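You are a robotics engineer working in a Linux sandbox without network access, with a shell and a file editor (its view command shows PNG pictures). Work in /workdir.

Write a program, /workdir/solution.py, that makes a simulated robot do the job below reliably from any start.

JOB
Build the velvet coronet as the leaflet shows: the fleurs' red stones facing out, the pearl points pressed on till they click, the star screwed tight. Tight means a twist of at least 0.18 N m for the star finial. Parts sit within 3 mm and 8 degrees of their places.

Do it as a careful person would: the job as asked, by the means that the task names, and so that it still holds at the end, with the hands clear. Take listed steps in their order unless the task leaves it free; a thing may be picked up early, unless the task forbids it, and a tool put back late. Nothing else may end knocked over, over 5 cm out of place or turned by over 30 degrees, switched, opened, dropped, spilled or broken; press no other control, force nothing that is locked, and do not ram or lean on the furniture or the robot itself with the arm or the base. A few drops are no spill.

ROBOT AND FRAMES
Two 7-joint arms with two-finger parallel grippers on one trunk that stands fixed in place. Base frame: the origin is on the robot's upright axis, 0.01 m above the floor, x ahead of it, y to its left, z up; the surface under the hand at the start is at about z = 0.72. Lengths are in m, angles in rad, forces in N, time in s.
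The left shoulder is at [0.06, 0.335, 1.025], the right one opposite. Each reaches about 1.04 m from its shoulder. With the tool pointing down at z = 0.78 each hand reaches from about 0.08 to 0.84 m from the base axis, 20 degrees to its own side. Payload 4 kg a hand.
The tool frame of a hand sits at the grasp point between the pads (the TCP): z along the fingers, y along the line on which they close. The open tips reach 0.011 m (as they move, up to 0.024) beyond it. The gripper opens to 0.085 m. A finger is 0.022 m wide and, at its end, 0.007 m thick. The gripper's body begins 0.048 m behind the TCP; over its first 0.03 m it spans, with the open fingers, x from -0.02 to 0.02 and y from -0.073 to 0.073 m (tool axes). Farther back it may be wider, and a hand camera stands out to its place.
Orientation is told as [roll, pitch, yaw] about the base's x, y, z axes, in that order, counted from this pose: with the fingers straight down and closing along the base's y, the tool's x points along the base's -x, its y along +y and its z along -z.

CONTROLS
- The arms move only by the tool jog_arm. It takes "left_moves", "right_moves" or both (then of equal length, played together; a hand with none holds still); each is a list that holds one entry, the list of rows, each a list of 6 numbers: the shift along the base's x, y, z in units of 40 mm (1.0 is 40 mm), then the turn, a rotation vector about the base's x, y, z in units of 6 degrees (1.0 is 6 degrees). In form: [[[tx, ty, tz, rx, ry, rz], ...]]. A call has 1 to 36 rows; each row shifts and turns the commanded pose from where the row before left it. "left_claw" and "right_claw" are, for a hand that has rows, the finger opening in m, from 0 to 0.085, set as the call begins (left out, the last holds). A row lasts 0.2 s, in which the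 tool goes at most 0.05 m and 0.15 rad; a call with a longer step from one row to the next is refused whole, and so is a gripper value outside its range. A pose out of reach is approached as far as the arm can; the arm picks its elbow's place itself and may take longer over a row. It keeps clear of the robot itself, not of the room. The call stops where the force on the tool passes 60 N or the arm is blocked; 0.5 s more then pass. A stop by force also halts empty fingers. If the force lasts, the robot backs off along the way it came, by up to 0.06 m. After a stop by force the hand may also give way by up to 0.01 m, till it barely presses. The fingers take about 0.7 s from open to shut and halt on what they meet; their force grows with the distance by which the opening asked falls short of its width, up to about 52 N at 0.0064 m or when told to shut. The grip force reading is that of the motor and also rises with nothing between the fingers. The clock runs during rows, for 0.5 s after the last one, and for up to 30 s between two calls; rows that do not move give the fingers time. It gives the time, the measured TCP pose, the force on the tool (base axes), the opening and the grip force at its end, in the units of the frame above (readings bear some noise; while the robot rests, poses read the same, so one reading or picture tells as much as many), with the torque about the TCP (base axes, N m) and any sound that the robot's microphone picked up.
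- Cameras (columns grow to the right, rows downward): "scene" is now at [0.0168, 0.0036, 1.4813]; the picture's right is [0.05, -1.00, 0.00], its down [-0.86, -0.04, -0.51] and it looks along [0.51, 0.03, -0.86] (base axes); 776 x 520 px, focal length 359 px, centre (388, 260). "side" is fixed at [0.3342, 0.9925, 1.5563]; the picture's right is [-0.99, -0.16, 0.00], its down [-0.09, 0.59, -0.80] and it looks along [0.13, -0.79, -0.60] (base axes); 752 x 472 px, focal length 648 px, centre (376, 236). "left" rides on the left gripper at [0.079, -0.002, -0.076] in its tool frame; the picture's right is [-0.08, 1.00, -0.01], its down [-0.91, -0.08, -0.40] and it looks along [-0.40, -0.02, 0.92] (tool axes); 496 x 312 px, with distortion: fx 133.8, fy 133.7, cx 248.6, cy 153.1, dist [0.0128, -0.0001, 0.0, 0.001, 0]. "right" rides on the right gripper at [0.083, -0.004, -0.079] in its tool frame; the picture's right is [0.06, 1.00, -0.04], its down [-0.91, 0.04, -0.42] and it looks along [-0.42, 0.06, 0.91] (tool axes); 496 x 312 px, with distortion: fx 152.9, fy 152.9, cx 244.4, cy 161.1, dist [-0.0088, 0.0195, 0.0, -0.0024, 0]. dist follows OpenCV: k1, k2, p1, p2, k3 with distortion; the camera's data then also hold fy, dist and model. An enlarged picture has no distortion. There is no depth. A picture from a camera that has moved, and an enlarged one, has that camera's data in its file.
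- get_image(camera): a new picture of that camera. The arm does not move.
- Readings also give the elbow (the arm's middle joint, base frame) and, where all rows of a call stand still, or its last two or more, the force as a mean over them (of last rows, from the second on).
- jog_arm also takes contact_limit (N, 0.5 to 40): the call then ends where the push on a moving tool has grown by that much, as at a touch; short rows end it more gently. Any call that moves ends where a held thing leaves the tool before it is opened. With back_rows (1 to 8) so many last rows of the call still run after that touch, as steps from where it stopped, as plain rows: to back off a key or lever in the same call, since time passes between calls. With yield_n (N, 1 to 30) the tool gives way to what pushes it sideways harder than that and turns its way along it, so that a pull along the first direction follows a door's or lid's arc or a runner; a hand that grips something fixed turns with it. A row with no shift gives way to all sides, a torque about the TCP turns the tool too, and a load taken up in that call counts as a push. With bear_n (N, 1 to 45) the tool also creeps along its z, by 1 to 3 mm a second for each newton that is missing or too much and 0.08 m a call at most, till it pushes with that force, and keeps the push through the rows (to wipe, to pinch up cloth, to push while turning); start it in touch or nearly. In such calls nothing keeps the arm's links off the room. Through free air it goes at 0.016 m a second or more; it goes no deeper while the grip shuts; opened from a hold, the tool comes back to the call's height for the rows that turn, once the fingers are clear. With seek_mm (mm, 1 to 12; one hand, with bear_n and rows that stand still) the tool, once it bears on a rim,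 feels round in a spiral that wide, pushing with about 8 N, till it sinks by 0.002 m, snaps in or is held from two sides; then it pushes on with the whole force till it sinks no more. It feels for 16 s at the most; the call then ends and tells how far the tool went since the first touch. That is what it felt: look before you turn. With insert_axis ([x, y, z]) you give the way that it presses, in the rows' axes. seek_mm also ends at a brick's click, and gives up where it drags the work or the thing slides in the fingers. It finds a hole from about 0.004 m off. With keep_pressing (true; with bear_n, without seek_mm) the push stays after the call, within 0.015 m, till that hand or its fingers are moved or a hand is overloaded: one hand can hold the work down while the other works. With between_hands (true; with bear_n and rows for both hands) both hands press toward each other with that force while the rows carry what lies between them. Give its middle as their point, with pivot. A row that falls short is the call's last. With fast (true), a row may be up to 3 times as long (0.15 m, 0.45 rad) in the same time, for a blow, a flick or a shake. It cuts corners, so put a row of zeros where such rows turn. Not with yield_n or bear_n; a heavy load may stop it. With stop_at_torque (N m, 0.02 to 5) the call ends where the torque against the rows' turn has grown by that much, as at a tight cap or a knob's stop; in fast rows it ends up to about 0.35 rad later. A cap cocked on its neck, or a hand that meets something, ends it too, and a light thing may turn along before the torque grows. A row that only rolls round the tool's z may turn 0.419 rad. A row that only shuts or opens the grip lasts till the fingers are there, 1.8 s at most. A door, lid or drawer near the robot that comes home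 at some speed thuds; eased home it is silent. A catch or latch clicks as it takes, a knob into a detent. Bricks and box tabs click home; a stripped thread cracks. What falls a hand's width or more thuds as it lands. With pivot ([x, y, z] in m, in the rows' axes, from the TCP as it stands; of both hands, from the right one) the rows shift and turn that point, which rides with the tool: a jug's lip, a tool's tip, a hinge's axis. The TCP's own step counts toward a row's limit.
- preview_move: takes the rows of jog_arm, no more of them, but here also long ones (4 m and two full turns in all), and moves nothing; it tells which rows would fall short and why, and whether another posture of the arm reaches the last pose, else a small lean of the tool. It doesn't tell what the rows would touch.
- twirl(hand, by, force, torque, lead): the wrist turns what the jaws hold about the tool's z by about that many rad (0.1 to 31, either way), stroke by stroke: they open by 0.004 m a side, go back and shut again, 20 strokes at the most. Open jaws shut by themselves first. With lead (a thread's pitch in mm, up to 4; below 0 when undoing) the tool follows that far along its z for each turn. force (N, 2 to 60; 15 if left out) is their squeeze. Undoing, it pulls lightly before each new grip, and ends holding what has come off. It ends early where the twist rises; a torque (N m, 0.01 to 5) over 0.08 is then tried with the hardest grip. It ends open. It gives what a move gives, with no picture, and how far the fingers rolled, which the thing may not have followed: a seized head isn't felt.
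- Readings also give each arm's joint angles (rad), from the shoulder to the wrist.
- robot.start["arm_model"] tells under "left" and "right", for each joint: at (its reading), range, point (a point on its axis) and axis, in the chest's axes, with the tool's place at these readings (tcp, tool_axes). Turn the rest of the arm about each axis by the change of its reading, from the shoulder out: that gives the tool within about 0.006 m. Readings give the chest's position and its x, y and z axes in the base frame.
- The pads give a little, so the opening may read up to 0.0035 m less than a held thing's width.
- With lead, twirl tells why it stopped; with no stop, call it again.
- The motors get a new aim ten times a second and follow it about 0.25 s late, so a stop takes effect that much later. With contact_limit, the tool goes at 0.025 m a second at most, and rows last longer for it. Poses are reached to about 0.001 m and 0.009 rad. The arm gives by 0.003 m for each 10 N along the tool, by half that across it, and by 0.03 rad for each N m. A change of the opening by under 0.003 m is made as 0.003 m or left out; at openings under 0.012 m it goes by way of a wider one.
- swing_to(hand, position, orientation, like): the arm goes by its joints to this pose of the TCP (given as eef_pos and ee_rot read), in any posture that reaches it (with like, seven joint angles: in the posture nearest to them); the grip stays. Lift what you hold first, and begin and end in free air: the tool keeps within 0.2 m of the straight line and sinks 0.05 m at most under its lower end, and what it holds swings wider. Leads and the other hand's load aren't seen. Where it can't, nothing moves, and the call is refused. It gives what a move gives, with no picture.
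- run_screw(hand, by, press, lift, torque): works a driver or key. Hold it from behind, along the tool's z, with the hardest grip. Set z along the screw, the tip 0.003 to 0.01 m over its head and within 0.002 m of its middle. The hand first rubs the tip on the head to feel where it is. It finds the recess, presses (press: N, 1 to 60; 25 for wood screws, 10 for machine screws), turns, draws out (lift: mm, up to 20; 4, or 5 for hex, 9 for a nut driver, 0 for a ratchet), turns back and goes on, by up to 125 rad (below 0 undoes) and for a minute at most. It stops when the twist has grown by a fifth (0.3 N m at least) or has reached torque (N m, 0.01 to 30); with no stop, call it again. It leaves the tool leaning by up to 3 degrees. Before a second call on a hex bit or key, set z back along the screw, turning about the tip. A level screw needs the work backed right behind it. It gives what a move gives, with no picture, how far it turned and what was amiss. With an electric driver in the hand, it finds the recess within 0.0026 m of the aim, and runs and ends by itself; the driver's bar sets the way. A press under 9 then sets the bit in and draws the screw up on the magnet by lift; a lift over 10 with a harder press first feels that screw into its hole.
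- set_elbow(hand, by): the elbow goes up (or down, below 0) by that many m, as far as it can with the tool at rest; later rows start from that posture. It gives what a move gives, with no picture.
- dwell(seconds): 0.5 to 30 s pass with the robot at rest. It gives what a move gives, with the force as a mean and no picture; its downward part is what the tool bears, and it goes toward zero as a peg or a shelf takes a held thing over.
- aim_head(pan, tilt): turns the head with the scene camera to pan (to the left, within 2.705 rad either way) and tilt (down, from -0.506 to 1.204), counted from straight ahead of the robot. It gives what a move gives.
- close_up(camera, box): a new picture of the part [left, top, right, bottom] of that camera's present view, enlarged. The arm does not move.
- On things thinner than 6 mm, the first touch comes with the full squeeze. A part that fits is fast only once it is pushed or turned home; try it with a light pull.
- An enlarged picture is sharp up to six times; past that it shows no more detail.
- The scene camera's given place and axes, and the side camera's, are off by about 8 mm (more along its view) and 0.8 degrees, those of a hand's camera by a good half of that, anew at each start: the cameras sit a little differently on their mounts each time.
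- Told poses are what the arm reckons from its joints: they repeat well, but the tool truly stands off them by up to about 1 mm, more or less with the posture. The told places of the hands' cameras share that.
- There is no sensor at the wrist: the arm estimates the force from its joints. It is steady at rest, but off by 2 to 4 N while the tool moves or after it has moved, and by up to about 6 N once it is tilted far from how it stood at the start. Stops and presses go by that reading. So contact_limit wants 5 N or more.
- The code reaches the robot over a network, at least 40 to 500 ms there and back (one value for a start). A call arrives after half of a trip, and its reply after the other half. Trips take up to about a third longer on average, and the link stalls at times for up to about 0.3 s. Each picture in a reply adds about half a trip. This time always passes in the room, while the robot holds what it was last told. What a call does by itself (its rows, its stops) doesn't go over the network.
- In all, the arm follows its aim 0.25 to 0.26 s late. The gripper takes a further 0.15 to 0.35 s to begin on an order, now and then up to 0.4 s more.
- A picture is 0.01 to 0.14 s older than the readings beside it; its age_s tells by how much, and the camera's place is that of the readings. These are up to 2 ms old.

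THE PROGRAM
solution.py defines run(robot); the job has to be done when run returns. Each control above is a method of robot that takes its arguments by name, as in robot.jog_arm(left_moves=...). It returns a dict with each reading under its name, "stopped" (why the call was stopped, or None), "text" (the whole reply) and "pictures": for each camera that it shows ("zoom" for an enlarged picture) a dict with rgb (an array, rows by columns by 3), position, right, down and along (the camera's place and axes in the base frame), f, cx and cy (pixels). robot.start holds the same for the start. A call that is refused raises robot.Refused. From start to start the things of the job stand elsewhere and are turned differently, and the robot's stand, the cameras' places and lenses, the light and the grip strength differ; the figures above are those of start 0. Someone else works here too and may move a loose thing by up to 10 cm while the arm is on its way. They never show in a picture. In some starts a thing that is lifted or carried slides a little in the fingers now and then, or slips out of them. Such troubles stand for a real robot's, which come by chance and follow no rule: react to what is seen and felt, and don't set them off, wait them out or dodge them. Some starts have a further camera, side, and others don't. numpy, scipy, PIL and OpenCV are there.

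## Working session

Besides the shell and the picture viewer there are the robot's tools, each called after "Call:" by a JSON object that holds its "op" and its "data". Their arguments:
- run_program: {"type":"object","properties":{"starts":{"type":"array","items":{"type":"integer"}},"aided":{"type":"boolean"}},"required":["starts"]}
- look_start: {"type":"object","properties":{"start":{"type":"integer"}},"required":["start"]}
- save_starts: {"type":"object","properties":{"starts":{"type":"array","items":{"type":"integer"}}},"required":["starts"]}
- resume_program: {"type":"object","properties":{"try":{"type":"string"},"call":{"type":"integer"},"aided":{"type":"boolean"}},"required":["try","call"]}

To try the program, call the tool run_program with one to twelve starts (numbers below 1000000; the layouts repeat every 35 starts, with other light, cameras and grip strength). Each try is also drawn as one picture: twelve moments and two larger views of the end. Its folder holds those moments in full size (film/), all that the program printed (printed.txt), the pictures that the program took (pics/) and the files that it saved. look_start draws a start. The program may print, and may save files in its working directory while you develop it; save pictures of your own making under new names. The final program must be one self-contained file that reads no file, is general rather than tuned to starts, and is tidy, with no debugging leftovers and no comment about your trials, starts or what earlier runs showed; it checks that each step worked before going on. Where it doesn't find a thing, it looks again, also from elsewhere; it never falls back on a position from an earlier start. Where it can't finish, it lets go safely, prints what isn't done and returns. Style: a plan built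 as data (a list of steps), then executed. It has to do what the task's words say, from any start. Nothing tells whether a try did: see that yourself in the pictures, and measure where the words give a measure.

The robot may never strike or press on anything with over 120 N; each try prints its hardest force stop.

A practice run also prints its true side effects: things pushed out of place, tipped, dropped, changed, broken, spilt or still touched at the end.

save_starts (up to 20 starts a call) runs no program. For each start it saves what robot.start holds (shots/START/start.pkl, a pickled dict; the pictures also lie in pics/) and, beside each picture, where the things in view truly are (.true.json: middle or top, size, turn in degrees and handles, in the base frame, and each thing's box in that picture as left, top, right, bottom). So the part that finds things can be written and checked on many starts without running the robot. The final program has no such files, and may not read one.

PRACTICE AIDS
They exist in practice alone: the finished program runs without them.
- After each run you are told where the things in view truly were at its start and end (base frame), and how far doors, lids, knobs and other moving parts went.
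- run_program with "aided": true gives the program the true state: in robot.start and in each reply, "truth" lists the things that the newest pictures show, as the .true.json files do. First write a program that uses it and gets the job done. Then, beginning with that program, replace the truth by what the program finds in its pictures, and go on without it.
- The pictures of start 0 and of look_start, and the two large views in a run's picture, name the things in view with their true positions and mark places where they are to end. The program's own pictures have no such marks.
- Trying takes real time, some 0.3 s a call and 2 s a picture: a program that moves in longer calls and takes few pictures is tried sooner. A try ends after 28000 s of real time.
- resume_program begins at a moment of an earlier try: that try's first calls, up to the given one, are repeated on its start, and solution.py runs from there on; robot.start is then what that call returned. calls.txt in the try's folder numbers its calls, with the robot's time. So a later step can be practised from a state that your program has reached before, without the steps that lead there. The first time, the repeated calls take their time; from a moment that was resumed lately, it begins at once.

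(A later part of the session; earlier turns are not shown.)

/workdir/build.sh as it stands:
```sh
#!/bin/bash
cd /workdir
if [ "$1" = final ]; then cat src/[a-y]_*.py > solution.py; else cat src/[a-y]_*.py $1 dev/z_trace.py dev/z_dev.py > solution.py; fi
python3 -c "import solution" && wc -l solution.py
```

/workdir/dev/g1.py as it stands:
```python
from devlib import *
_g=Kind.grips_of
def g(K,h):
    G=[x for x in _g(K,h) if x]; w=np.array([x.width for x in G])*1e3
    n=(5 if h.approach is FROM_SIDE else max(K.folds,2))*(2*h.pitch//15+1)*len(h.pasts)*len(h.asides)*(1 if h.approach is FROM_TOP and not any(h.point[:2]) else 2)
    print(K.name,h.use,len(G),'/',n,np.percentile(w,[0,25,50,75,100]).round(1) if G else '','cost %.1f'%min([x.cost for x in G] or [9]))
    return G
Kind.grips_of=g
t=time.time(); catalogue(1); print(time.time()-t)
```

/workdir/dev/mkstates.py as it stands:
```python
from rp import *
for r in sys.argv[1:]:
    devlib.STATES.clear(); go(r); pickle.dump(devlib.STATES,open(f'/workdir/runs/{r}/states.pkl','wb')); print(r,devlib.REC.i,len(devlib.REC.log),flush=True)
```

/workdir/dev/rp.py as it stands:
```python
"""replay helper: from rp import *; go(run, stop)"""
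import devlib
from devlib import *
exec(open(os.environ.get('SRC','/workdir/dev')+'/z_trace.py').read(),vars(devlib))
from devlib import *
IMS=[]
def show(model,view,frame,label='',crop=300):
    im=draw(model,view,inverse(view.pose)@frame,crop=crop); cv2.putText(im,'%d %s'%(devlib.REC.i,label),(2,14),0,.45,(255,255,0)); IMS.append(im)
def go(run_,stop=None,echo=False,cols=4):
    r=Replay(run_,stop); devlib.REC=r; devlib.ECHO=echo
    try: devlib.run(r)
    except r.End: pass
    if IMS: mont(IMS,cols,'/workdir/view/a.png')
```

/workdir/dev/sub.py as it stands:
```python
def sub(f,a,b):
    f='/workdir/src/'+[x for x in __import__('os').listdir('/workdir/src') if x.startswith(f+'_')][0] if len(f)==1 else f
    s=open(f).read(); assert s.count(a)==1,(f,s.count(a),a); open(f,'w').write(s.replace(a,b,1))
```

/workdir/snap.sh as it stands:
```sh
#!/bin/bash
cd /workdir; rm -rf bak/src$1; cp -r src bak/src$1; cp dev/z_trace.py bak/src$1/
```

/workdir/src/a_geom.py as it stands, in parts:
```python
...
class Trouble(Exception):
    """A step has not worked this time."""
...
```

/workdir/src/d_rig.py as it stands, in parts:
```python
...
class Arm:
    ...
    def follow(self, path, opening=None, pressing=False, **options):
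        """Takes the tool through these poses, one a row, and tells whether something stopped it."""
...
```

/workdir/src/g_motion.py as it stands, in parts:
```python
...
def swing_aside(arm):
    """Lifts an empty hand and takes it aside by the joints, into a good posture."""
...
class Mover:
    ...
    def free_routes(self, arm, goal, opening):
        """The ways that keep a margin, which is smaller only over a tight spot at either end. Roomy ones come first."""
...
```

```bash
cd /workdir/dev && cat > e24.py <<'EOF'
from sub import sub
sub('g','''    def travel(self, arm, *goals, opening=None):
        """Takes the tool to the first of these poses to which there is a free way."""
        for goal in goals:
            routes = self.free_routes(arm, goal, arm.opening if opening is None else opening)
            samples = (route for index, route in enumerate(routes) if np.sqrt(index).is_integer())
            path = next(filter(arm.can_follow, map(path_along, samples)), None)
            if path and not arm.follow(path, opening):
                return
            arm.setbacks.append(goal)
        raise Trouble(f"the {arm.hand} hand has no free way")
''','''    def gets_to(self, arm, goals, opening):
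        for goal in goals:
            routes = self.free_routes(arm, goal, arm.opening if opening is None else opening)
            samples = (route for index, route in enumerate(routes) if np.sqrt(index).is_integer())
            path = next(filter(arm.can_follow, map(path_along, samples)), None)
            if path and not arm.follow(path, opening):
                return True
            arm.setbacks.append(goal)
        return False

    def travel(self, arm, *goals, opening=None):
        """Takes the tool to the first of these poses to which there is a free way, if need be from a fresh posture."""
        if not self.gets_to(arm, goals, opening):
            swing_aside(arm)
            if not self.gets_to(arm, goals, opening):
                raise Trouble(f"the {arm.hand} hand has no free way")
''')
sub('g','''            try:
                self.travel(arm, *spots[np.argsort(costs)[::3]])
            except Trouble:
                swing_aside(arm)
''','''            self.travel(arm, *spots[np.argsort(costs)[::3]])
''')
sub('g','Lifts an empty hand and takes','Lifts a hand and takes')
sub('e','FROM_TOP, (8, 6.5))','FROM_TOP, (8, 6.5, 3))')
EOF
python3 e24.py && cd .. && ./build.sh && cd dev && OMP_NUM_THREADS=1 python3 g1.py; cd ..; grep -n "" runs/022_start3/trace.txt | sed -n '/\[30[0-9]\]/,/\[345\]/p' | cut -c1-200 | head -50
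```

```text
2416 solution.py
dome fit 168 / 168 [16.9 16.9 16.9 16.9 17.2] cost 0.0
silver arch fit 28 / 28 [13.2 13.2 13.2 13.2 13.2] cost 0.0
silver arch pass 12 / 12 [4.6 4.6 4.7 4.8 4.8] cost 4.3
gold arch fit 28 / 28 [13.2 13.2 13.2 13.2 13.2] cost 0.0
gold arch pass 12 / 12 [4.3 4.3 4.4 4.5 4.5] cost 1.4
orb fit 1680 / 1680 [32.1 32.1 32.1 32.2 32.2] cost 0.0
orb pass 70 / 70 [32.1 32.1 32.2 32.2 32.2] cost 0.0
fleur fit 20 / 28 [3.8 3.8 3.8 3.8 3.8] cost 0.0
fleur pass 24 / 24 [18.2 18.2 18.2 18.2 18.2] cost 0.0
pearl point fit 168 / 168 [13.5 13.5 13.5 13.5 13.5] cost 0.0
pearl point pass 200 / 200 [11.8 11.8 11.8 11.8 11.8] cost 0.0
star fit 18 / 42 [5.3 5.3 5.3 5.3 5.3] cost 0.0
star pass 40 / 40 [19.1 19.1 19.1 19.1 19.1] cost 0.0
collar fit 1680 / 1680 [30.2 30.2 30.2 30.3 30.3] cost 0.0
collar pass 50 / 50 [30.3 30.3 30.3 30.3 30.3] cost 0.0
2.6682543754577637
91:[304]  inplace True 0.49 (0.4 0.1 0.0 0.1 0.3 0.3) e(0.1 -0.2 -0.5) t0/0
92:[304] STEP the pearl point at 315 degrees clock 639.50
93:[312]  inspect pearl point (175.9 -124.0 7.6) 0.61 e(-0.3 0.5 0.3) t89/88
94:[315]  confirm (0.1 0.1 -0.3 -1.7 -1.0 0.2) 0.61 low 0.65 e(-0.2 0.6 -0.0) t90/88
95:[315]  close_in left pass tilt15 w12 open16 cost 9.3
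96:[316]   ! jog_arm touch 
97:[318] TROUBLE the fingers have not got hold of the part
98:[318] STEP the pearl point at 315 degrees clock 676.60
99:[324]  inspect pearl point (175.7 -123.7 7.6) 0.63 e(-0.1 0.7 0.3) t87/88
100:[327]  confirm (-0.3 -0.0 -0.5 1.8 -0.6 -0.2) 0.76 low 0.62 e(-0.4 0.7 -0.2) t89/88
101:[327]  close_in left pass tilt14 w12 open16 cost 10.7
102:[328]   ! jog_arm touch 
103:[330] TROUBLE the fingers have not got hold of the part
104:[330] STEP the pearl point at 315 degrees clock 706.70
105:[336]  inspect pearl point (175.5 -124.2 6.3) 0.61 e(-0.6 1.0 -1.0) t84/88
106:[339]  confirm (0.1 -0.1 0.3 -2.3 -2.6 -1.5) 0.62 low -0.52 e(-0.4 0.9 -0.7) t86/88
107:[339]  close_in left shift tilt3 w14 open28 cost 10.2
108:[341]  gripped 13.60 (0.4 -0.3 -0.6 -0.1 0.1 0.1)
109:[342]  laying left shift tilt4 w14 open28 cost 6.3 (90.0 -90.0 7.4)
110:[354]  inspect pearl point (93.7 -88.0 7.4) 0.70 e(-0.1 0.7 0.0) t88/88
111:[357]  confirm (-0.0 -0.2 0.0 -9.7 1.0 0.4) 0.63 low 0.88 e(-0.1 0.5 0.1) t88/88
112:[357]  close_in left pass tilt16 w12 open26 cost 5.2
113:[359]  gripped 11.50 (0.2 0.0 0.1 0.2 0.0 0.3)
114:[360]  hand_over (220.0 0.0 90.0)
115:[366]  confirm (0.0 1.0 -0.9 -0.3 -7.7 4.5) 0.47 low 73.58 e(0.5 0.7 -0.4) t55/56
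116:[366]  close_in right fit tilt55 w14 open28 cost 1.0
117:[368]  gripped 13.10 (-0.3 0.2 -0.5 -0.3 0.1 -0.1)
118:[380]  aim (0.4 0.6 -0.9 -0.9 -0.4 -0.0) band (0.2 0.4 0.2) e(0.3 -0.3 1.1) t0/0 part e(-0.5 -0.5 -0.6) t1/2
119:[380]  insert right fit tilt1 w14 open28 cost 0.0
120:[382]   ! jog_arm touch 
121:[382]  inserted (0.1 -0.4 0.9 -0.1 0.2 0.1) F (1.0 0.5 3.4)
122:[386]   ! jog_arm  snap
123:[386]  bear (-0.4 0.2 -1.5 -0.2 0.1 0.3) F (2.1 0.5 37.1)
124:[391]  inplace True 0.50 (-0.5 0.2 -0.9 0.1 -1.3 7.5) e(-0.2 -0.4 -0.5) t0/0
125:[391] STEP the dome clock 833.80
126:[399]  inspect dome (-210.6 -70.5 37.0) 0.53 e(0.0 -0.3 -0.3) t0/0
127:[402] TROUBLE the dome is no longer where it was
128:[402] STEP the dome clock 854.20
129:[408]  inspect dome (-236.9 -25.7 37.2) 0.52 e(-0.2 0.4 -0.1) t0/0
130:[413]  confirm (-0.0 0.2 0.0 0.2 0.0 -1.9) 0.41 low 0.39 e(-0.3 0.6 -0.1) t0/0
131:[413]  close_in left fit tilt0 w17 open31 cost 0.4
132:[415]  gripped 16.30 (0.4 0.5 -0.5 -0.2 -0.0 -0.1)
133:[424]  aim (0.2 -0.1 -0.5 -0.1 -0.7 0.1) band (0.0 0.5 -0.2) e(0.3 0.2 1.0) t0/0 part e(0.2 0.5 -0.0) t1/0
134:[424]  insert left fit tilt1 w17 open31 cost 0.4
135:[427]   ! jog_arm touch 
136:[427]  inserted (0.4 0.2 0.1 0.1 0.1 0.4) F (-0.6 -1.7 1.2)
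137:[432]  inplace True 0.40 (0.2 0.5 0.9 0.5 0.2 -0.0) e(0.3 -0.8 -0.4) t0/0
138:[432] STEP the silver arch clock 912.50
139:[440]  inspect silver arch (-211.4 37.5 43.8) 0.46 e(-0.2 0.1 1.5) t0/0
140:[443]  confirm (-0.1 -0.1 -0.0 0.1 0.1 -0.0) 0.59 low 1.04 e(-0.3 -0.0 1.5) t0/0
```

```bash
cd /workdir && pkill -f mkstates.py; ./snap.sh 023; ./build.sh; du -sh runs; df -h /workdir | tail -1
```

```text
2416 solution.py
3.1G	runs
/dev/vda        252G  4.8G   77G   6% /
```

Call:
{"op": "run_program", "data": {"starts": [6,14,15,16,18,19,37,41,42,44,47,48], "aided": true}}

```text
start 6: the program ran to its end; ended at 1324 s after 829 calls; force stops 0; side effects: none; picture: runs/023_start6/film.png
truly, at the start (base frame, m): coronet band middle [0.674, 0.041, 0.807], turned -79.0 degrees; velvet dome middle [0.561, 0.245, 0.768], turned -79.0 degrees; silver arch middle [0.672, 0.266, 0.773], turned -79.0 degrees; gold arch middle [0.735, 0.278, 0.776], turned -79.0 degrees; gold fleur middle [0.602, -0.114, 0.761], turned 103.0 degrees; gold fleur middle [0.667, -0.114, 0.762], turned 101.0 degrees; gold fleur middle [0.737, -0.101, 0.762], turned 101.0 degrees; gold fleur middle [0.807, -0.088, 0.762], turned 101.0 degrees; gold collar middle [0.686, -0.295, 0.731], turned 8.0 degrees; blue orb middle [0.726, -0.232, 0.744], turned -79.0 degrees; pearl point middle [0.589, -0.221, 0.737], turned -134.0 degrees; pearl point middle [0.634, -0.253, 0.737], turned -87.0 degrees; pearl point middle [0.609, -0.287, 0.737], turned 134.0 degrees; pearl point middle [0.832, -0.284, 0.728], turned -152.0 degrees; star finial middle [0.889, -0.262, 0.727], turned -10.0 degrees; coronet board middle [0.674, 0.041, 0.733], turned -79.0 degrees
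truly, at the end (base frame, m): coronet band middle [0.675, 0.041, 0.807], turned -80.0 degrees; velvet dome middle [0.675, 0.04, 0.788], turned -35.0 degrees; silver arch middle [0.676, 0.04, 0.793], turned 99.0 degrees; gold arch middle [0.676, 0.041, 0.796], turned 10.0 degrees; gold fleur middle [0.688, -0.033, 0.787], turned -80.0 degrees; gold fleur middle [0.749, 0.054, 0.787], turned 10.0 degrees; gold fleur middle [0.601, 0.028, 0.787], turned -170.0 degrees; gold fleur middle [0.663, 0.115, 0.787], turned 100.0 degrees; gold collar middle [0.675, 0.04, 0.843], turned 139.0 degrees; blue orb middle [0.676, 0.041, 0.862], turned -4.0 degrees; pearl point middle [0.718, 0.101, 0.791], turned -171.0 degrees; pearl point middle [0.633, -0.02, 0.791], turned -160.0 degrees; pearl point middle [0.736, -0.002, 0.791], turned 158.0 degrees; pearl point middle [0.615, 0.083, 0.791], turned -60.0 degrees; star finial middle [0.675, 0.041, 0.895], turned 164.0 degrees
The coronet is built.
real 2530 wait 2274 cpu 165 calls 829 pics 171

start 14: the program ran to its end; ended at 1512 s after 790 calls; force stops 0; side effects: none; picture: runs/023_start14/film.png
truly, at the start (base frame, m): coronet band middle [0.466, 0.047, 0.821], turned -79.0 degrees; velvet dome middle [0.357, 0.242, 0.784], turned -79.0 degrees; silver arch middle [0.464, 0.262, 0.789], turned -79.0 degrees; gold arch middle [0.524, 0.274, 0.792], turned -79.0 degrees; gold fleur middle [0.394, -0.114, 0.778], turned 101.0 degrees; gold fleur middle [0.46, -0.101, 0.778], turned 101.0 degrees; gold fleur middle [0.527, -0.089, 0.778], turned 101.0 degrees; gold fleur middle [0.593, -0.076, 0.778], turned 101.0 degrees; gold collar middle [0.406, -0.315, 0.744], turned -96.0 degrees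; blue orb middle [0.525, -0.292, 0.752], turned 11.0 degrees; pearl point middle [0.606, -0.262, 0.746], turned 23.0 degrees; pearl point middle [0.559, -0.242, 0.754], turned 114.0 degrees; pearl point middle [0.538, -0.146, 0.764], turned -79.0 degrees; pearl point middle [0.57, -0.289, 0.746], turned 53.0 degrees; star finial middle [0.674, -0.266, 0.745], turned 85.0 degrees; coronet board middle [0.466, 0.047, 0.751], turned -79.0 degrees
truly, at the end (base frame, m): coronet band middle [0.468, 0.044, 0.821], turned -83.0 degrees; velvet dome middle [0.468, 0.043, 0.803], turned 110.0 degrees; silver arch middle [0.468, 0.043, 0.808], turned -83.0 degrees; gold arch middle [0.467, 0.043, 0.811], turned 7.0 degrees; gold fleur middle [0.476, -0.028, 0.803], turned -85.0 degrees; gold fleur middle [0.46, 0.115, 0.803], turned 97.0 degrees; gold fleur middle [0.397, 0.035, 0.803], turned -174.0 degrees; gold fleur middle [0.54, 0.052, 0.803], turned 5.0 degrees; gold collar middle [0.468, 0.044, 0.856], turned -123.0 degrees; blue orb middle [0.468, 0.044, 0.874], turned 156.0 degrees; pearl point middle [0.424, -0.012, 0.806], turned 17.0 degrees; pearl point middle [0.512, 0.099, 0.806], turned -169.0 degrees; pearl point middle [0.523, 0.0, 0.806], turned -170.0 degrees; pearl point middle [0.413, 0.088, 0.806], turned -144.0 degrees; star finial middle [0.468, 0.044, 0.905], turned -166.0 degrees
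The coronet is built.
real 2542 wait 2223 cpu 184 calls 790 pics 185

start 15: the program ran to its end; ended at 1852 s after 897 calls; force stops 0; side effects: none; picture: runs/023_start15/film.png
truly, at the start (base frame, m): coronet band middle [0.572, -0.02, 0.813], turned -93.0 degrees; velvet dome middle [0.513, 0.196, 0.776], turned -93.0 degrees; silver arch middle [0.621, 0.19, 0.781], turned -93.0 degrees; gold arch middle [0.638, 0.283, 0.784], turned -3.0 degrees; gold fleur middle [0.461, -0.133, 0.769], turned 103.0 degrees; gold fleur middle [0.529, -0.162, 0.77], turned 87.0 degrees; gold fleur middle [0.597, -0.166, 0.77], turned 87.0 degrees; gold fleur middle [0.665, -0.17, 0.77], turned 87.0 degrees; gold collar middle [0.416, -0.294, 0.744], turned 159.0 degrees; blue orb middle [0.556, -0.285, 0.753], turned -93.0 degrees; pearl point middle [0.484, -0.352, 0.738], turned 168.0 degrees; pearl point middle [0.491, -0.33, 0.743], turned -75.0 degrees; pearl point middle [0.439, -0.218, 0.746], turned 35.0 degrees; pearl point middle [0.639, -0.365, 0.738], turned 57.0 degrees; star finial middle [0.617, -0.387, 0.737], turned 56.0 degrees; coronet board middle [0.572, -0.02, 0.743], turned -93.0 degrees
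truly, at the end (base frame, m): coronet band middle [0.572, -0.02, 0.813], turned -95.0 degrees; velvet dome middle [0.572, -0.02, 0.795], turned 11.0 degrees; silver arch middle [0.572, -0.02, 0.8], turned -95.0 degrees; gold arch middle [0.573, -0.02, 0.803], turned -6.0 degrees; gold fleur middle [0.566, -0.092, 0.795], turned -95.0 degrees; gold fleur middle [0.644, -0.026, 0.795], turned -5.0 degrees; gold fleur middle [0.578, 0.052, 0.795], turned 85.0 degrees; gold fleur middle [0.501, -0.014, 0.795], turned 175.0 degrees; gold collar middle [0.572, -0.019, 0.848], turned -77.0 degrees; blue orb middle [0.572, -0.019, 0.866], turned -21.0 degrees; pearl point middle [0.527, 0.034, 0.798], turned 68.0 degrees; pearl point middle [0.626, 0.026, 0.798], turned 123.0 degrees; pearl point middle [0.518, -0.065, 0.798], turned 12.0 degrees; pearl point middle [0.618, -0.074, 0.798], turned 45.0 degrees; star finial middle [0.572, -0.02, 0.897], turned 21.0 degrees
The coronet is built.
real 3174 wait 2807 cpu 236 calls 897 pics 201

start 16: the program ran to its end; ended at 1129 s after 679 calls; force stops 0; side effects: none; picture: runs/023_start16/film.png
truly, at the start (base frame, m): coronet band middle [0.461, 0.037, 0.818], turned -96.0 degrees; velvet dome middle [0.411, 0.264, 0.78], turned -96.0 degrees; silver arch middle [0.523, 0.252, 0.785], turned -96.0 degrees; gold arch middle [0.587, 0.246, 0.788], turned -96.0 degrees; gold fleur middle [0.351, -0.082, 0.773], turned 84.0 degrees; gold fleur middle [0.41, -0.109, 0.774], turned 84.0 degrees; gold fleur middle [0.48, -0.117, 0.774], turned 84.0 degrees; gold fleur middle [0.55, -0.124, 0.774], turned 84.0 degrees; gold collar middle [0.348, -0.23, 0.747], turned -96.0 degrees; blue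 orb middle [0.431, -0.239, 0.755], turned -96.0 degrees; pearl point middle [0.299, -0.239, 0.748], turned 173.0 degrees; pearl point middle [0.339, -0.311, 0.74], turned 124.0 degrees; pearl point middle [0.473, -0.177, 0.759], turned -96.0 degrees; pearl point middle [0.561, -0.306, 0.745], turned -62.0 degrees; star finial middle [0.429, -0.312, 0.739], turned 62.0 degrees; coronet board middle [0.461, 0.037, 0.745], turned -96.0 degrees
truly, at the end (base frame, m): coronet band middle [0.461, 0.037, 0.818], turned -96.0 degrees; velvet dome middle [0.461, 0.037, 0.8], turned 136.0 degrees; silver arch middle [0.461, 0.037, 0.805], turned -97.0 degrees; gold arch middle [0.462, 0.037, 0.807], turned 174.0 degrees; gold fleur middle [0.452, -0.037, 0.799], turned -97.0 degrees; gold fleur middle [0.469, 0.112, 0.799], turned 84.0 degrees; gold fleur middle [0.535, 0.03, 0.799], turned -7.0 degrees; gold fleur middle [0.386, 0.045, 0.799], turned 173.0 degrees; gold collar middle [0.419, 0.08, 0.777], turned 73.0 degrees; blue orb middle [0.431, -0.239, 0.755], turned -96.0 degrees; pearl point middle [0.518, 0.083, 0.802], turned -155.0 degrees; pearl point middle [0.415, 0.095, 0.802], turned 19.0 degrees; pearl point middle [0.507, -0.02, 0.802], turned 83.0 degrees; pearl point middle [0.403, -0.009, 0.802], turned 67.0 degrees; star finial middle [0.429, -0.312, 0.739], turned 62.0 degrees
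Stopped: the collar is not where it seemed to be.
Not done: the collar, the orb, the star.
real 1719 wait 1333 cpu 249 calls 679 pics 254

start 18: the program ran to its end; ended at 1069 s after 685 calls; force stops 0; side effects: none; picture: runs/023_start18/film.png
truly, at the start (base frame, m): coronet band middle [0.588, 0.017, 0.817], turned -80.0 degrees; velvet dome middle [0.482, 0.217, 0.779], turned -80.0 degrees; silver arch middle [0.59, 0.235, 0.784], turned -80.0 degrees; gold arch middle [0.696, 0.333, 0.778], turned 130.0 degrees; gold fleur middle [0.511, -0.144, 0.773], turned 100.0 degrees; gold fleur middle [0.579, -0.132, 0.773], turned 100.0 degrees; gold fleur middle [0.646, -0.121, 0.773], turned 100.0 degrees; gold fleur middle [0.714, -0.11, 0.773], turned 100.0 degrees; gold collar middle [0.553, -0.261, 0.747], turned -80.0 degrees; blue orb middle [0.665, -0.287, 0.755], turned -42.0 degrees; pearl point middle [0.508, -0.218, 0.759], turned -108.0 degrees; pearl point middle [0.502, -0.19, 0.749], turned -167.0 degrees; pearl point middle [0.523, -0.351, 0.74], turned 63.0 degrees; pearl point middle [0.782, -0.297, 0.74], turned -105.0 degrees; star finial middle [0.713, -0.234, 0.761], turned -80.0 degrees; coronet board middle [0.588, 0.017, 0.745], turned -80.0 degrees
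truly, at the end (base frame, m): coronet band middle [0.588, 0.018, 0.817], turned -79.0 degrees; velvet dome middle [0.589, 0.018, 0.798], turned 14.0 degrees; silver arch middle [0.589, 0.018, 0.803], turned -79.0 degrees; gold arch middle [0.589, 0.018, 0.806], turned -169.0 degrees; gold fleur middle [0.574, 0.089, 0.798], turned 101.0 degrees; gold fleur middle [0.602, -0.054, 0.798], turned -79.0 degrees; gold fleur middle [0.66, 0.032, 0.798], turned 14.0 degrees; gold fleur middle [0.517, 0.004, 0.798], turned -169.0 degrees; gold collar middle [0.589, 0.018, 0.851], turned 137.0 degrees; blue orb middle [0.589, 0.018, 0.87], turned -65.0 degrees; pearl point middle [0.648, -0.022, 0.801], turned 33.0 degrees; pearl point middle [0.529, 0.058, 0.801], turned -167.0 degrees; pearl point middle [0.628, 0.077, 0.801], turned -156.0 degrees; pearl point middle [0.548, -0.041, 0.801], turned 129.0 degrees; star finial middle [0.588, 0.018, 0.902], turned 12.0 degrees
The coronet is built.
real 2003 wait 1727 cpu 130 calls 685 pics 154

start 19: the program ran to its end; ended at 1246 s after 781 calls; force stops 0; side effects: none; picture: runs/023_start19/film.png
truly, at the start (base frame, m): coronet band middle [0.458, -0.071, 0.822], turned -89.0 degrees; velvet dome middle [0.382, 0.143, 0.784], turned -89.0 degrees; silver arch middle [0.493, 0.145, 0.789], turned -89.0 degrees; gold arch middle [0.592, 0.201, 0.787], turned 177.0 degrees; gold fleur middle [0.365, -0.191, 0.777], turned 76.0 degrees; gold fleur middle [0.426, -0.219, 0.778], turned 91.0 degrees; gold fleur middle [0.494, -0.217, 0.778], turned 91.0 degrees; gold fleur middle [0.563, -0.216, 0.778], turned 91.0 degrees; gold collar middle [0.342, -0.395, 0.749], turned -36.0 degrees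; blue orb middle [0.425, -0.387, 0.76], turned -151.0 degrees; pearl point middle [0.484, -0.407, 0.745], turned -89.0 degrees; pearl point middle [0.528, -0.41, 0.745], turned 150.0 degrees; pearl point middle [0.495, -0.276, 0.764], turned -89.0 degrees; pearl point middle [0.564, -0.275, 0.764], turned -89.0 degrees; star finial middle [0.589, -0.409, 0.744], turned 49.0 degrees; coronet board middle [0.458, -0.071, 0.75], turned -89.0 degrees
truly, at the end (base frame, m): coronet band middle [0.457, -0.072, 0.822], turned -90.0 degrees; velvet dome middle [0.456, -0.072, 0.803], turned 46.0 degrees; silver arch middle [0.456, -0.072, 0.808], turned 90.0 degrees; gold arch middle [0.457, -0.072, 0.811], turned -180.0 degrees; gold fleur middle [0.457, -0.145, 0.803], turned -91.0 degrees; gold fleur middle [0.456, 0.001, 0.803], turned 90.0 degrees; gold fleur middle [0.53, -0.071, 0.803], turned 0.0 degrees; gold fleur middle [0.384, -0.073, 0.803], turned 180.0 degrees; gold collar middle [0.456, -0.072, 0.857], turned -133.0 degrees; blue orb middle [0.456, -0.072, 0.875], turned 141.0 degrees; pearl point middle [0.406, -0.021, 0.806], turned 105.0 degrees; pearl point middle [0.406, -0.123, 0.806], turned -90.0 degrees; pearl point middle [0.507, -0.021, 0.806], turned -1.0 degrees; pearl point middle [0.508, -0.122, 0.806], turned 171.0 degrees; star finial middle [0.457, -0.072, 0.907], turned 130.0 degrees
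truly, parts that move: teal mailer left inner wall turns from 90 (shut) to 0 (open) degrees: -0 at the start, -0 to -0 on the way, -0 at the end
The coronet is built.
real 2323 wait 2070 cpu 138 calls 781 pics 171

start 37: the program ran to its end; ended at 1291 s after 670 calls; force stops 0; side effects: none; picture: runs/023_start37/film.png
truly, at the start (base frame, m): coronet band middle [0.487, 0.019, 0.823], turned -94.0 degrees; velvet dome middle [0.451, 0.331, 0.784], turned 126.0 degrees; silver arch middle [0.542, 0.236, 0.789], turned -94.0 degrees; gold arch middle [0.605, 0.232, 0.792], turned -94.0 degrees; gold fleur middle [0.372, -0.105, 0.777], turned 76.0 degrees; gold fleur middle [0.442, -0.129, 0.778], turned 86.0 degrees; gold fleur middle [0.512, -0.133, 0.778], turned 86.0 degrees; gold fleur middle [0.582, -0.138, 0.778], turned 86.0 degrees; gold collar middle [0.356, -0.248, 0.751], turned -55.0 degrees; blue orb middle [0.538, -0.29, 0.76], turned 44.0 degrees; pearl point middle [0.491, -0.28, 0.753], turned 75.0 degrees; pearl point middle [0.478, -0.317, 0.748], turned -94.0 degrees; pearl point middle [0.508, -0.194, 0.764], turned -94.0 degrees; pearl point middle [0.599, -0.296, 0.753], turned -86.0 degrees; star finial middle [0.622, -0.318, 0.744], turned -85.0 degrees; coronet board middle [0.487, 0.019, 0.75], turned -94.0 degrees
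truly, at the end (base frame, m): coronet band middle [0.488, 0.021, 0.823], turned -94.0 degrees; velvet dome middle [0.487, 0.021, 0.804], turned 101.0 degrees; silver arch middle [0.488, 0.021, 0.809], turned 86.0 degrees; gold arch middle [0.487, 0.021, 0.812], turned 176.0 degrees; gold fleur middle [0.482, -0.054, 0.804], turned -94.0 degrees; gold fleur middle [0.562, 0.015, 0.804], turned -4.0 degrees; gold fleur middle [0.493, 0.095, 0.804], turned 86.0 degrees; gold fleur middle [0.413, 0.026, 0.804], turned 175.0 degrees; gold collar middle [0.487, 0.021, 0.859], turned 123.0 degrees; blue orb middle [0.487, 0.02, 0.877], turned 18.0 degrees; pearl point middle [0.44, 0.076, 0.807], turned 70.0 degrees; pearl point middle [0.543, 0.069, 0.807], turned -140.0 degrees; pearl point middle [0.536, -0.035, 0.807], turned -7.0 degrees; pearl point middle [0.432, -0.027, 0.807], turned 25.0 degrees; star finial middle [0.488, 0.021, 0.91], turned 124.0 degrees
truly, parts that move: teal mailer left inner wall turns from 90 (shut) to 0 (open) degrees: -0 at the start, -0 to -0 on the way, -0 at the end
The coronet is built.
real 2177 wait 1879 cpu 155 calls 670 pics 166

start 41: the program ran to its end; ended at 1657 s after 1006 calls; force stops 0; side effects: none; picture: runs/023_start41/film.png
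truly, at the start (base frame, m): coronet band middle [0.674, 0.041, 0.807], turned -79.0 degrees; velvet dome middle [0.561, 0.245, 0.768], turned -79.0 degrees; silver arch middle [0.672, 0.266, 0.773], turned -79.0 degrees; gold arch middle [0.735, 0.278, 0.776], turned -79.0 degrees; gold fleur middle [0.602, -0.114, 0.761], turned 103.0 degrees; gold fleur middle [0.667, -0.114, 0.762], turned 101.0 degrees; gold fleur middle [0.737, -0.101, 0.762], turned 101.0 degrees; gold fleur middle [0.807, -0.088, 0.762], turned 101.0 degrees; gold collar middle [0.686, -0.295, 0.731], turned 8.0 degrees; blue orb middle [0.726, -0.232, 0.744], turned -79.0 degrees; pearl point middle [0.589, -0.221, 0.737], turned -134.0 degrees; pearl point middle [0.634, -0.253, 0.737], turned -87.0 degrees; pearl point middle [0.609, -0.287, 0.737], turned 134.0 degrees; pearl point middle [0.829, -0.286, 0.728], turned -151.0 degrees; star finial middle [0.883, -0.257, 0.731], turned -21.0 degrees; coronet board middle [0.674, 0.041, 0.733], turned -79.0 degrees
truly, at the end (base frame, m): coronet band middle [0.677, 0.039, 0.807], turned -79.0 degrees; velvet dome middle [0.678, 0.04, 0.788], turned -131.0 degrees; silver arch middle [0.677, 0.04, 0.793], turned -79.0 degrees; gold arch middle [0.677, 0.039, 0.796], turned 10.0 degrees; gold fleur middle [0.663, 0.114, 0.787], turned 100.0 degrees; gold fleur middle [0.751, 0.054, 0.787], turned 11.0 degrees; gold fleur middle [0.603, 0.025, 0.787], turned -168.0 degrees; gold fleur middle [0.69, -0.035, 0.787], turned -80.0 degrees; gold collar middle [0.678, 0.039, 0.843], turned 140.0 degrees; blue orb middle [0.677, 0.039, 0.862], turned -52.0 degrees; pearl point middle [0.616, 0.081, 0.791], turned -139.0 degrees; pearl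 point middle [0.719, 0.1, 0.791], turned 100.0 degrees; pearl point middle [0.738, -0.002, 0.791], turned 179.0 degrees; pearl point middle [0.635, -0.022, 0.791], turned -34.0 degrees; star finial middle [0.677, 0.039, 0.895], turned 151.0 degrees
The coronet is built.
real 3111 wait 2793 cpu 182 calls 1006 pics 208

start 42: the program ran to its end; ended at 1075 s after 677 calls; force stops 0; side effects: none; picture: runs/023_start42/film.png
truly, at the start (base frame, m): coronet band middle [0.454, 0.066, 0.809], turned -76.0 degrees; velvet dome middle [0.331, 0.258, 0.772], turned -76.0 degrees; silver arch middle [0.438, 0.285, 0.776], turned -76.0 degrees; gold arch middle [0.499, 0.3, 0.779], turned -76.0 degrees; gold fleur middle [0.39, -0.102, 0.766], turned 104.0 degrees; gold fleur middle [0.457, -0.085, 0.766], turned 104.0 degrees; gold fleur middle [0.524, -0.068, 0.766], turned 104.0 degrees; gold fleur middle [0.591, -0.051, 0.766], turned 104.0 degrees; gold collar middle [0.441, -0.216, 0.739], turned -76.0 degrees; blue orb middle [0.499, -0.299, 0.739], turned 139.0 degrees; pearl point middle [0.398, -0.218, 0.741], turned 162.0 degrees; pearl point middle [0.568, -0.296, 0.732], turned -113.0 degrees; pearl point middle [0.419, -0.287, 0.732], turned -118.0 degrees; pearl point middle [0.605, -0.108, 0.751], turned -76.0 degrees; star finial middle [0.599, -0.176, 0.753], turned -76.0 degrees; coronet board middle [0.454, 0.066, 0.738], turned -76.0 degrees
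truly, at the end (base frame, m): coronet band middle [0.456, 0.064, 0.809], turned -76.0 degrees; velvet dome middle [0.455, 0.064, 0.791], turned -114.0 degrees; silver arch middle [0.456, 0.065, 0.796], turned -76.0 degrees; gold arch middle [0.456, 0.064, 0.799], turned 14.0 degrees; gold fleur middle [0.526, 0.082, 0.79], turned 14.0 degrees; gold fleur middle [0.473, -0.007, 0.79], turned -75.0 degrees; gold fleur middle [0.437, 0.136, 0.79], turned 105.0 degrees; gold fleur middle [0.384, 0.047, 0.79], turned -164.0 degrees; gold collar middle [0.455, 0.064, 0.844], turned 43.0 degrees; blue orb middle [0.456, 0.065, 0.863], turned -135.0 degrees; pearl point middle [0.394, 0.101, 0.793], turned -75.0 degrees; pearl point middle [0.492, 0.126, 0.793], turned -151.0 degrees; pearl point middle [0.419, 0.002, 0.793], turned -61.0 degrees; pearl point middle [0.517, 0.027, 0.793], turned -143.0 degrees; star finial middle [0.456, 0.064, 0.895], turned 9.0 degrees
The coronet is built.
real 2033 wait 1742 cpu 148 calls 677 pics 157

start 44: the program ran to its end; ended at 1182 s after 732 calls; force stops 0; side effects: none; picture: runs/023_start44/film.png
truly, at the start (base frame, m): coronet band middle [0.483, 0.073, 0.825], turned -95.0 degrees; velvet dome middle [0.427, 0.301, 0.786], turned -95.0 degrees; silver arch middle [0.54, 0.292, 0.791], turned -95.0 degrees; gold arch middle [0.604, 0.287, 0.794], turned -95.0 degrees; gold fleur middle [0.366, -0.043, 0.779], turned 99.0 degrees; gold fleur middle [0.436, -0.076, 0.78], turned 85.0 degrees; gold fleur middle [0.507, -0.081, 0.78], turned 85.0 degrees; gold fleur middle [0.578, -0.087, 0.78], turned 85.0 degrees; gold collar middle [0.373, -0.226, 0.753], turned 128.0 degrees; blue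 orb middle [0.448, -0.23, 0.762], turned 43.0 degrees; pearl point middle [0.357, -0.104, 0.755], turned 34.0 degrees; pearl point middle [0.336, -0.134, 0.755], turned 151.0 degrees; pearl point middle [0.382, -0.175, 0.755], turned -23.0 degrees; pearl point middle [0.586, -0.253, 0.755], turned -41.0 degrees; star finial middle [0.545, -0.212, 0.767], turned -95.0 degrees; coronet board middle [0.483, 0.073, 0.751], turned -95.0 degrees
truly, at the end (base frame, m): coronet band middle [0.483, 0.073, 0.825], turned -95.0 degrees; velvet dome middle [0.483, 0.073, 0.806], turned -86.0 degrees; silver arch middle [0.482, 0.074, 0.811], turned 85.0 degrees; gold arch middle [0.483, 0.073, 0.814], turned -5.0 degrees; gold fleur middle [0.476, -0.002, 0.806], turned -95.0 degrees; gold fleur middle [0.558, 0.066, 0.806], turned -5.0 degrees; gold fleur middle [0.407, 0.081, 0.806], turned 174.0 degrees; gold fleur middle [0.489, 0.149, 0.806], turned 85.0 degrees; gold collar middle [0.482, 0.073, 0.861], turned -141.0 degrees; blue orb middle [0.483, 0.074, 0.88], turned -60.0 degrees; pearl point middle [0.425, 0.026, 0.809], turned -36.0 degrees; pearl point middle [0.53, 0.016, 0.809], turned 115.0 degrees; pearl point middle [0.54, 0.121, 0.809], turned -81.0 degrees; pearl point middle [0.435, 0.13, 0.809], turned 40.0 degrees; star finial middle [0.483, 0.073, 0.914], turned 53.0 degrees
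The coronet is built.
real 2307 wait 1999 cpu 161 calls 732 pics 163

start 47: the program ran to its end; ended at 1232 s after 726 calls; force stops 0; side effects: none; picture: runs/023_start47/film.png
truly, at the start (base frame, m): coronet band middle [0.64, 0.056, 0.82], turned -127.0 degrees; velvet dome middle [0.709, 0.266, 0.783], turned -127.0 degrees; silver arch middle [0.795, 0.202, 0.787], turned -127.0 degrees; gold arch middle [0.844, 0.166, 0.79], turned -127.0 degrees; gold fleur middle [0.468, -0.011, 0.776], turned 48.0 degrees; gold fleur middle [0.528, -0.039, 0.777], turned 53.0 degrees; gold fleur middle [0.582, -0.079, 0.777], turned 53.0 degrees; gold fleur middle [0.635, -0.119, 0.777], turned 53.0 degrees; gold collar middle [0.374, -0.108, 0.751], turned 99.0 degrees; blue orb middle [0.499, -0.258, 0.751], turned 76.0 degrees; pearl point middle [0.479, -0.193, 0.753], turned -160.0 degrees; pearl point middle [0.385, -0.177, 0.745], turned -73.0 degrees; pearl point middle [0.365, -0.149, 0.745], turned -92.0 degrees; pearl point middle [0.42, -0.231, 0.745], turned 42.0 degrees; star finial middle [0.52, -0.302, 0.744], turned -126.0 degrees; coronet board middle [0.64, 0.056, 0.75], turned -127.0 degrees
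truly, at the end (base frame, m): coronet band middle [0.64, 0.059, 0.82], turned -129.0 degrees; velvet dome middle [0.64, 0.059, 0.801], turned 45.0 degrees; silver arch middle [0.64, 0.059, 0.806], turned -129.0 degrees; gold arch middle [0.64, 0.06, 0.809], turned 140.0 degrees; gold fleur middle [0.585, 0.104, 0.801], turned 141.0 degrees; gold fleur middle [0.695, 0.014, 0.801], turned -39.0 degrees; gold fleur middle [0.595, 0.004, 0.801], turned -129.0 degrees; gold fleur middle [0.685, 0.114, 0.801], turned 51.0 degrees; gold collar middle [0.64, 0.059, 0.854], turned -138.0 degrees; blue orb middle [0.64, 0.059, 0.871], turned -95.0 degrees; pearl point middle [0.709, 0.066, 0.804], turned 140.0 degrees; pearl point middle [0.633, 0.129, 0.804], turned -120.0 degrees; pearl point middle [0.57, 0.052, 0.804], turned -39.0 degrees; pearl point middle [0.647, -0.01, 0.804], turned 96.0 degrees; star finial middle [0.64, 0.059, 0.903], turned -67.0 degrees
The coronet is built.
real 2262 wait 1977 cpu 168 calls 726 pics 158

start 48: the program ran to its end; ended at 1154 s after 667 calls; force stops 0; side effects: none; picture: runs/023_start48/film.png
truly, at the start (base frame, m): coronet band middle [0.623, 0.02, 0.822], turned -101.0 degrees; velvet dome middle [0.593, 0.242, 0.785], turned -101.0 degrees; silver arch middle [0.7, 0.222, 0.789], turned -101.0 degrees; gold arch middle [0.815, 0.27, 0.788], turned 177.0 degrees; gold fleur middle [0.5, -0.115, 0.778], turned 73.0 degrees; gold fleur middle [0.563, -0.115, 0.779], turned 79.0 degrees; gold fleur middle [0.629, -0.128, 0.779], turned 79.0 degrees; gold fleur middle [0.696, -0.141, 0.779], turned 79.0 degrees; gold collar middle [0.494, -0.226, 0.753], turned -101.0 degrees; blue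 orb middle [0.573, -0.272, 0.761], turned -52.0 degrees; pearl point middle [0.494, -0.148, 0.754], turned 138.0 degrees; pearl point middle [0.456, -0.206, 0.754], turned -83.0 degrees; pearl point middle [0.618, -0.185, 0.765], turned -101.0 degrees; pearl point middle [0.607, -0.339, 0.746], turned -8.0 degrees; star finial middle [0.72, -0.311, 0.745], turned -133.0 degrees; coronet board middle [0.623, 0.02, 0.751], turned -101.0 degrees
truly, at the end (base frame, m): coronet band middle [0.625, 0.021, 0.822], turned -101.0 degrees; velvet dome middle [0.625, 0.021, 0.803], turned -138.0 degrees; silver arch middle [0.625, 0.021, 0.808], turned 78.0 degrees; gold arch middle [0.625, 0.021, 0.811], turned 168.0 degrees; gold fleur middle [0.61, -0.05, 0.803], turned -101.0 degrees; gold fleur middle [0.639, 0.092, 0.803], turned 80.0 degrees; gold fleur middle [0.695, 0.007, 0.803], turned -13.0 degrees; gold fleur middle [0.554, 0.035, 0.803], turned 169.0 degrees; gold collar middle [0.625, 0.021, 0.856], turned -49.0 degrees; blue orb middle [0.625, 0.021, 0.874], turned 128.0 degrees; pearl point middle [0.684, 0.06, 0.806], turned -100.0 degrees; pearl point middle [0.566, -0.018, 0.806], turned -42.0 degrees; pearl point middle [0.664, -0.038, 0.806], turned 31.0 degrees; pearl point middle [0.586, 0.08, 0.806], turned 78.0 degrees; star finial middle [0.625, 0.021, 0.906], turned 58.0 degrees
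The coronet is built.
real 2083 wait 1774 cpu 171 calls 667 pics 155
```

```bash
cd /workdir; grep "TROUBLE\|inplace False\|passed\|blocked\|swing" runs/023_*/trace.txt | sed 's/runs.023_start//; s/.trace.txt//' | cut -c1-130; echo; sed -n '/STEP the collar/,$p' runs/023_start16/trace.txt | cut -c1-170 | head -50
```

```text
14:[309] TROUBLE the part has slipped out of the fingers
14:[423] TROUBLE the part has slipped out of the fingers
14:[502] TROUBLE the gold arch has not gone in
14:[681] TROUBLE the fingers have not got hold of the part
15:[261] TROUBLE the part has slipped out of the fingers
15:[340] TROUBLE the part has slipped out of the fingers
15:[503] TROUBLE the part has slipped out of the fingers
15:[881]  inplace False 0.48 (-3.3 -0.9 -2.3 2.6 -10.3 -3.7) e(-0.1 0.6 0.2) t0/0
16:[326] TROUBLE the pearl point is not where it seemed to be
16:[348] TROUBLE the part has slipped out of the fingers
16:[490] TROUBLE the part has slipped out of the fingers
16:[512] TROUBLE the part has slipped out of the fingers
16:[517]  inplace False 0.15 (2.3 3.5 -1.7 3.8 -15.8 -1.9) e(42.1 -42.9 77.3) t0/80
16:[531]  inplace False 0.14 (0.3 0.2 7.7 -2.3 43.3 -7.4) e(42.1 -42.9 77.2) t0/80
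16:[531] TROUBLE the collar is not in its place
16:[545] TROUBLE the collar is not where it seemed to be
16:[559] TROUBLE the collar is not where it seemed to be
16:[573] TROUBLE the collar is not where it seemed to be
16:[587] TROUBLE the collar is not where it seemed to be
16:[625] TROUBLE the collar is not where it seemed to be
16:[663] TROUBLE the collar is not where it seemed to be
16:[677] TROUBLE the collar is not where it seemed to be
19:[506] TROUBLE the orb has not gone in
19:[765]  inplace False 0.48 (0.6 -0.5 -3.5 12.7 10.0 1.6) e(0.0 -0.7 0.2) t0/0
37:[654]  inplace False 0.41 (-2.0 2.5 -2.4 -13.9 -10.2 0.4) e(0.4 -1.1 -0.2) t0/0
41:[254]   ! jog_arm the arm was blocked 
41:[256] TROUBLE it has not clicked
41:[270]   ! jog_arm the arm was blocked 
41:[272] TROUBLE it has not clicked
41:[286]   ! jog_arm the arm was blocked 
41:[288] TROUBLE it has not clicked
41:[302]   ! jog_arm the arm was blocked 
41:[304] TROUBLE it has not clicked
41:[318]   ! jog_arm the arm was blocked 
41:[320] TROUBLE it has not clicked
41:[334]   ! jog_arm the arm was blocked 
41:[336] TROUBLE it has not clicked
41:[350]   ! jog_arm the arm was blocked snap
41:[412]   ! jog_arm the arm was blocked snap
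41:[494] TROUBLE the part has slipped out of the fingers
41:[595] TROUBLE the part has slipped out of the fingers
41:[990]  inplace False 0.54 (-4.1 2.1 -4.8 -10.4 -17.2 2.1) e(1.0 0.1 -0.2) t0/0
42:[663]  inplace False 0.37 (-1.8 -0.6 -2.8 2.4 -18.1 -1.5) e(-1.9 0.9 -0.2) t0/0
44:[716]  inplace False 0.57 (-2.0 -2.0 -3.1 15.2 -12.2 0.1) e(-0.1 0.4 -0.7) t0/0
6:[211]   ! jog_arm the arm was blocked 
6:[226]   ! jog_arm the arm was blocked snap
6:[813]  inplace False 0.40 (-2.6 0.4 -2.4 -5.9 -23.2 5.6) e(0.1 -0.8 -0.9) t0/0

[474] STEP the collar clock 822.00
[482]  inspect collar (277.6 -83.4 5.9) 0.59 e(0.4 -0.3 -0.2) t5/0
[485]  confirm (0.1 0.2 -0.0 -4.1 1.2 -0.0) 0.70 low 0.74 e(0.5 -0.0 -0.2) t1/0
[485]  close_in left fit tilt5 w32 open46 cost 2.0
[487]  gripped 30.70 (-0.1 0.7 1.2 0.2 -0.1 0.1)
[490]   ! jog_arm the held thing left the tool 
[490] TROUBLE the part has slipped out of the fingers
[490] STEP the collar clock 846.20
[498] survey co:277,-85 or:278,0 st:350,5
[504]  inspect collar (276.8 -84.4 6.0) 0.52 e(-0.5 -0.4 -0.1) t5/0
[507]  confirm (0.4 0.0 0.1 1.1 5.2 -0.0) 0.69 low 1.00 e(-0.1 -0.4 0.0) t1/0
[507]  close_in left fit tilt5 w32 open46 cost 2.0
[509]  gripped 30.70 (0.3 0.7 0.3 -0.0 -0.0 -0.2)
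[512]   ! jog_arm the held thing left the tool 
[512] TROUBLE the part has slipped out of the fingers
[512] STEP the collar clock 881.40
[517]  inplace False 0.15 (2.3 3.5 -1.7 3.8 -15.8 -1.9) e(42.1 -42.9 77.3) t0/80
[525] survey or:278,0 st:350,5
[531]  inplace False 0.14 (0.3 0.2 7.7 -2.3 43.3 -7.4) e(42.1 -42.9 77.2) t0/80
[531] TROUBLE the collar is not in its place
[531] STEP the collar clock 901.00
[539] survey co:-371,-128 or:278,0 st:350,5
[545]  inspect collar  0.00 LOST
[545] TROUBLE the collar is not where it seemed to be
[545] STEP the collar clock 919.50
[553] survey co:-371,-128 or:278,0 st:350,5
[559]  inspect collar  0.00 LOST
[559] TROUBLE the collar is not where it seemed to be
[559] STEP the collar clock 938.20
[567] survey co:-96,208 or:278,0 st:350,5
[573]  inspect collar  0.00 LOST
[573] TROUBLE the collar is not where it seemed to be
[573] STEP the collar clock 984.70
[581] survey co:-106,221 or:278,0 st:350,5
[587]  inspect collar  0.00 LOST
[587] TROUBLE the collar is not where it seemed to be
[587] STEP the collar clock 1016.00
[595] survey co:MISS or:278,0 st:350,5
[607] survey co:MISS or:278,0 st:350,5
[607] survey co:MISS or:278,0 st:350,5
[619] survey co:MISS or:278,0 st:350,5
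[619] survey co:-8,135 or:278,0 st:350,5
[625]  inspect collar  0.00 LOST
[625] TROUBLE the collar is not where it seemed to be
[625] STEP the collar clock 1059.40
[633] survey co:MISS or:278,0 st:350,5
[645] survey co:MISS or:278,0 st:350,5
[645] survey co:MISS or:278,0 st:350,5
[657] survey co:-10,-184 or:278,0 st:350,5
[657] survey co:-10,-184 or:278,0 st:345,-0
```

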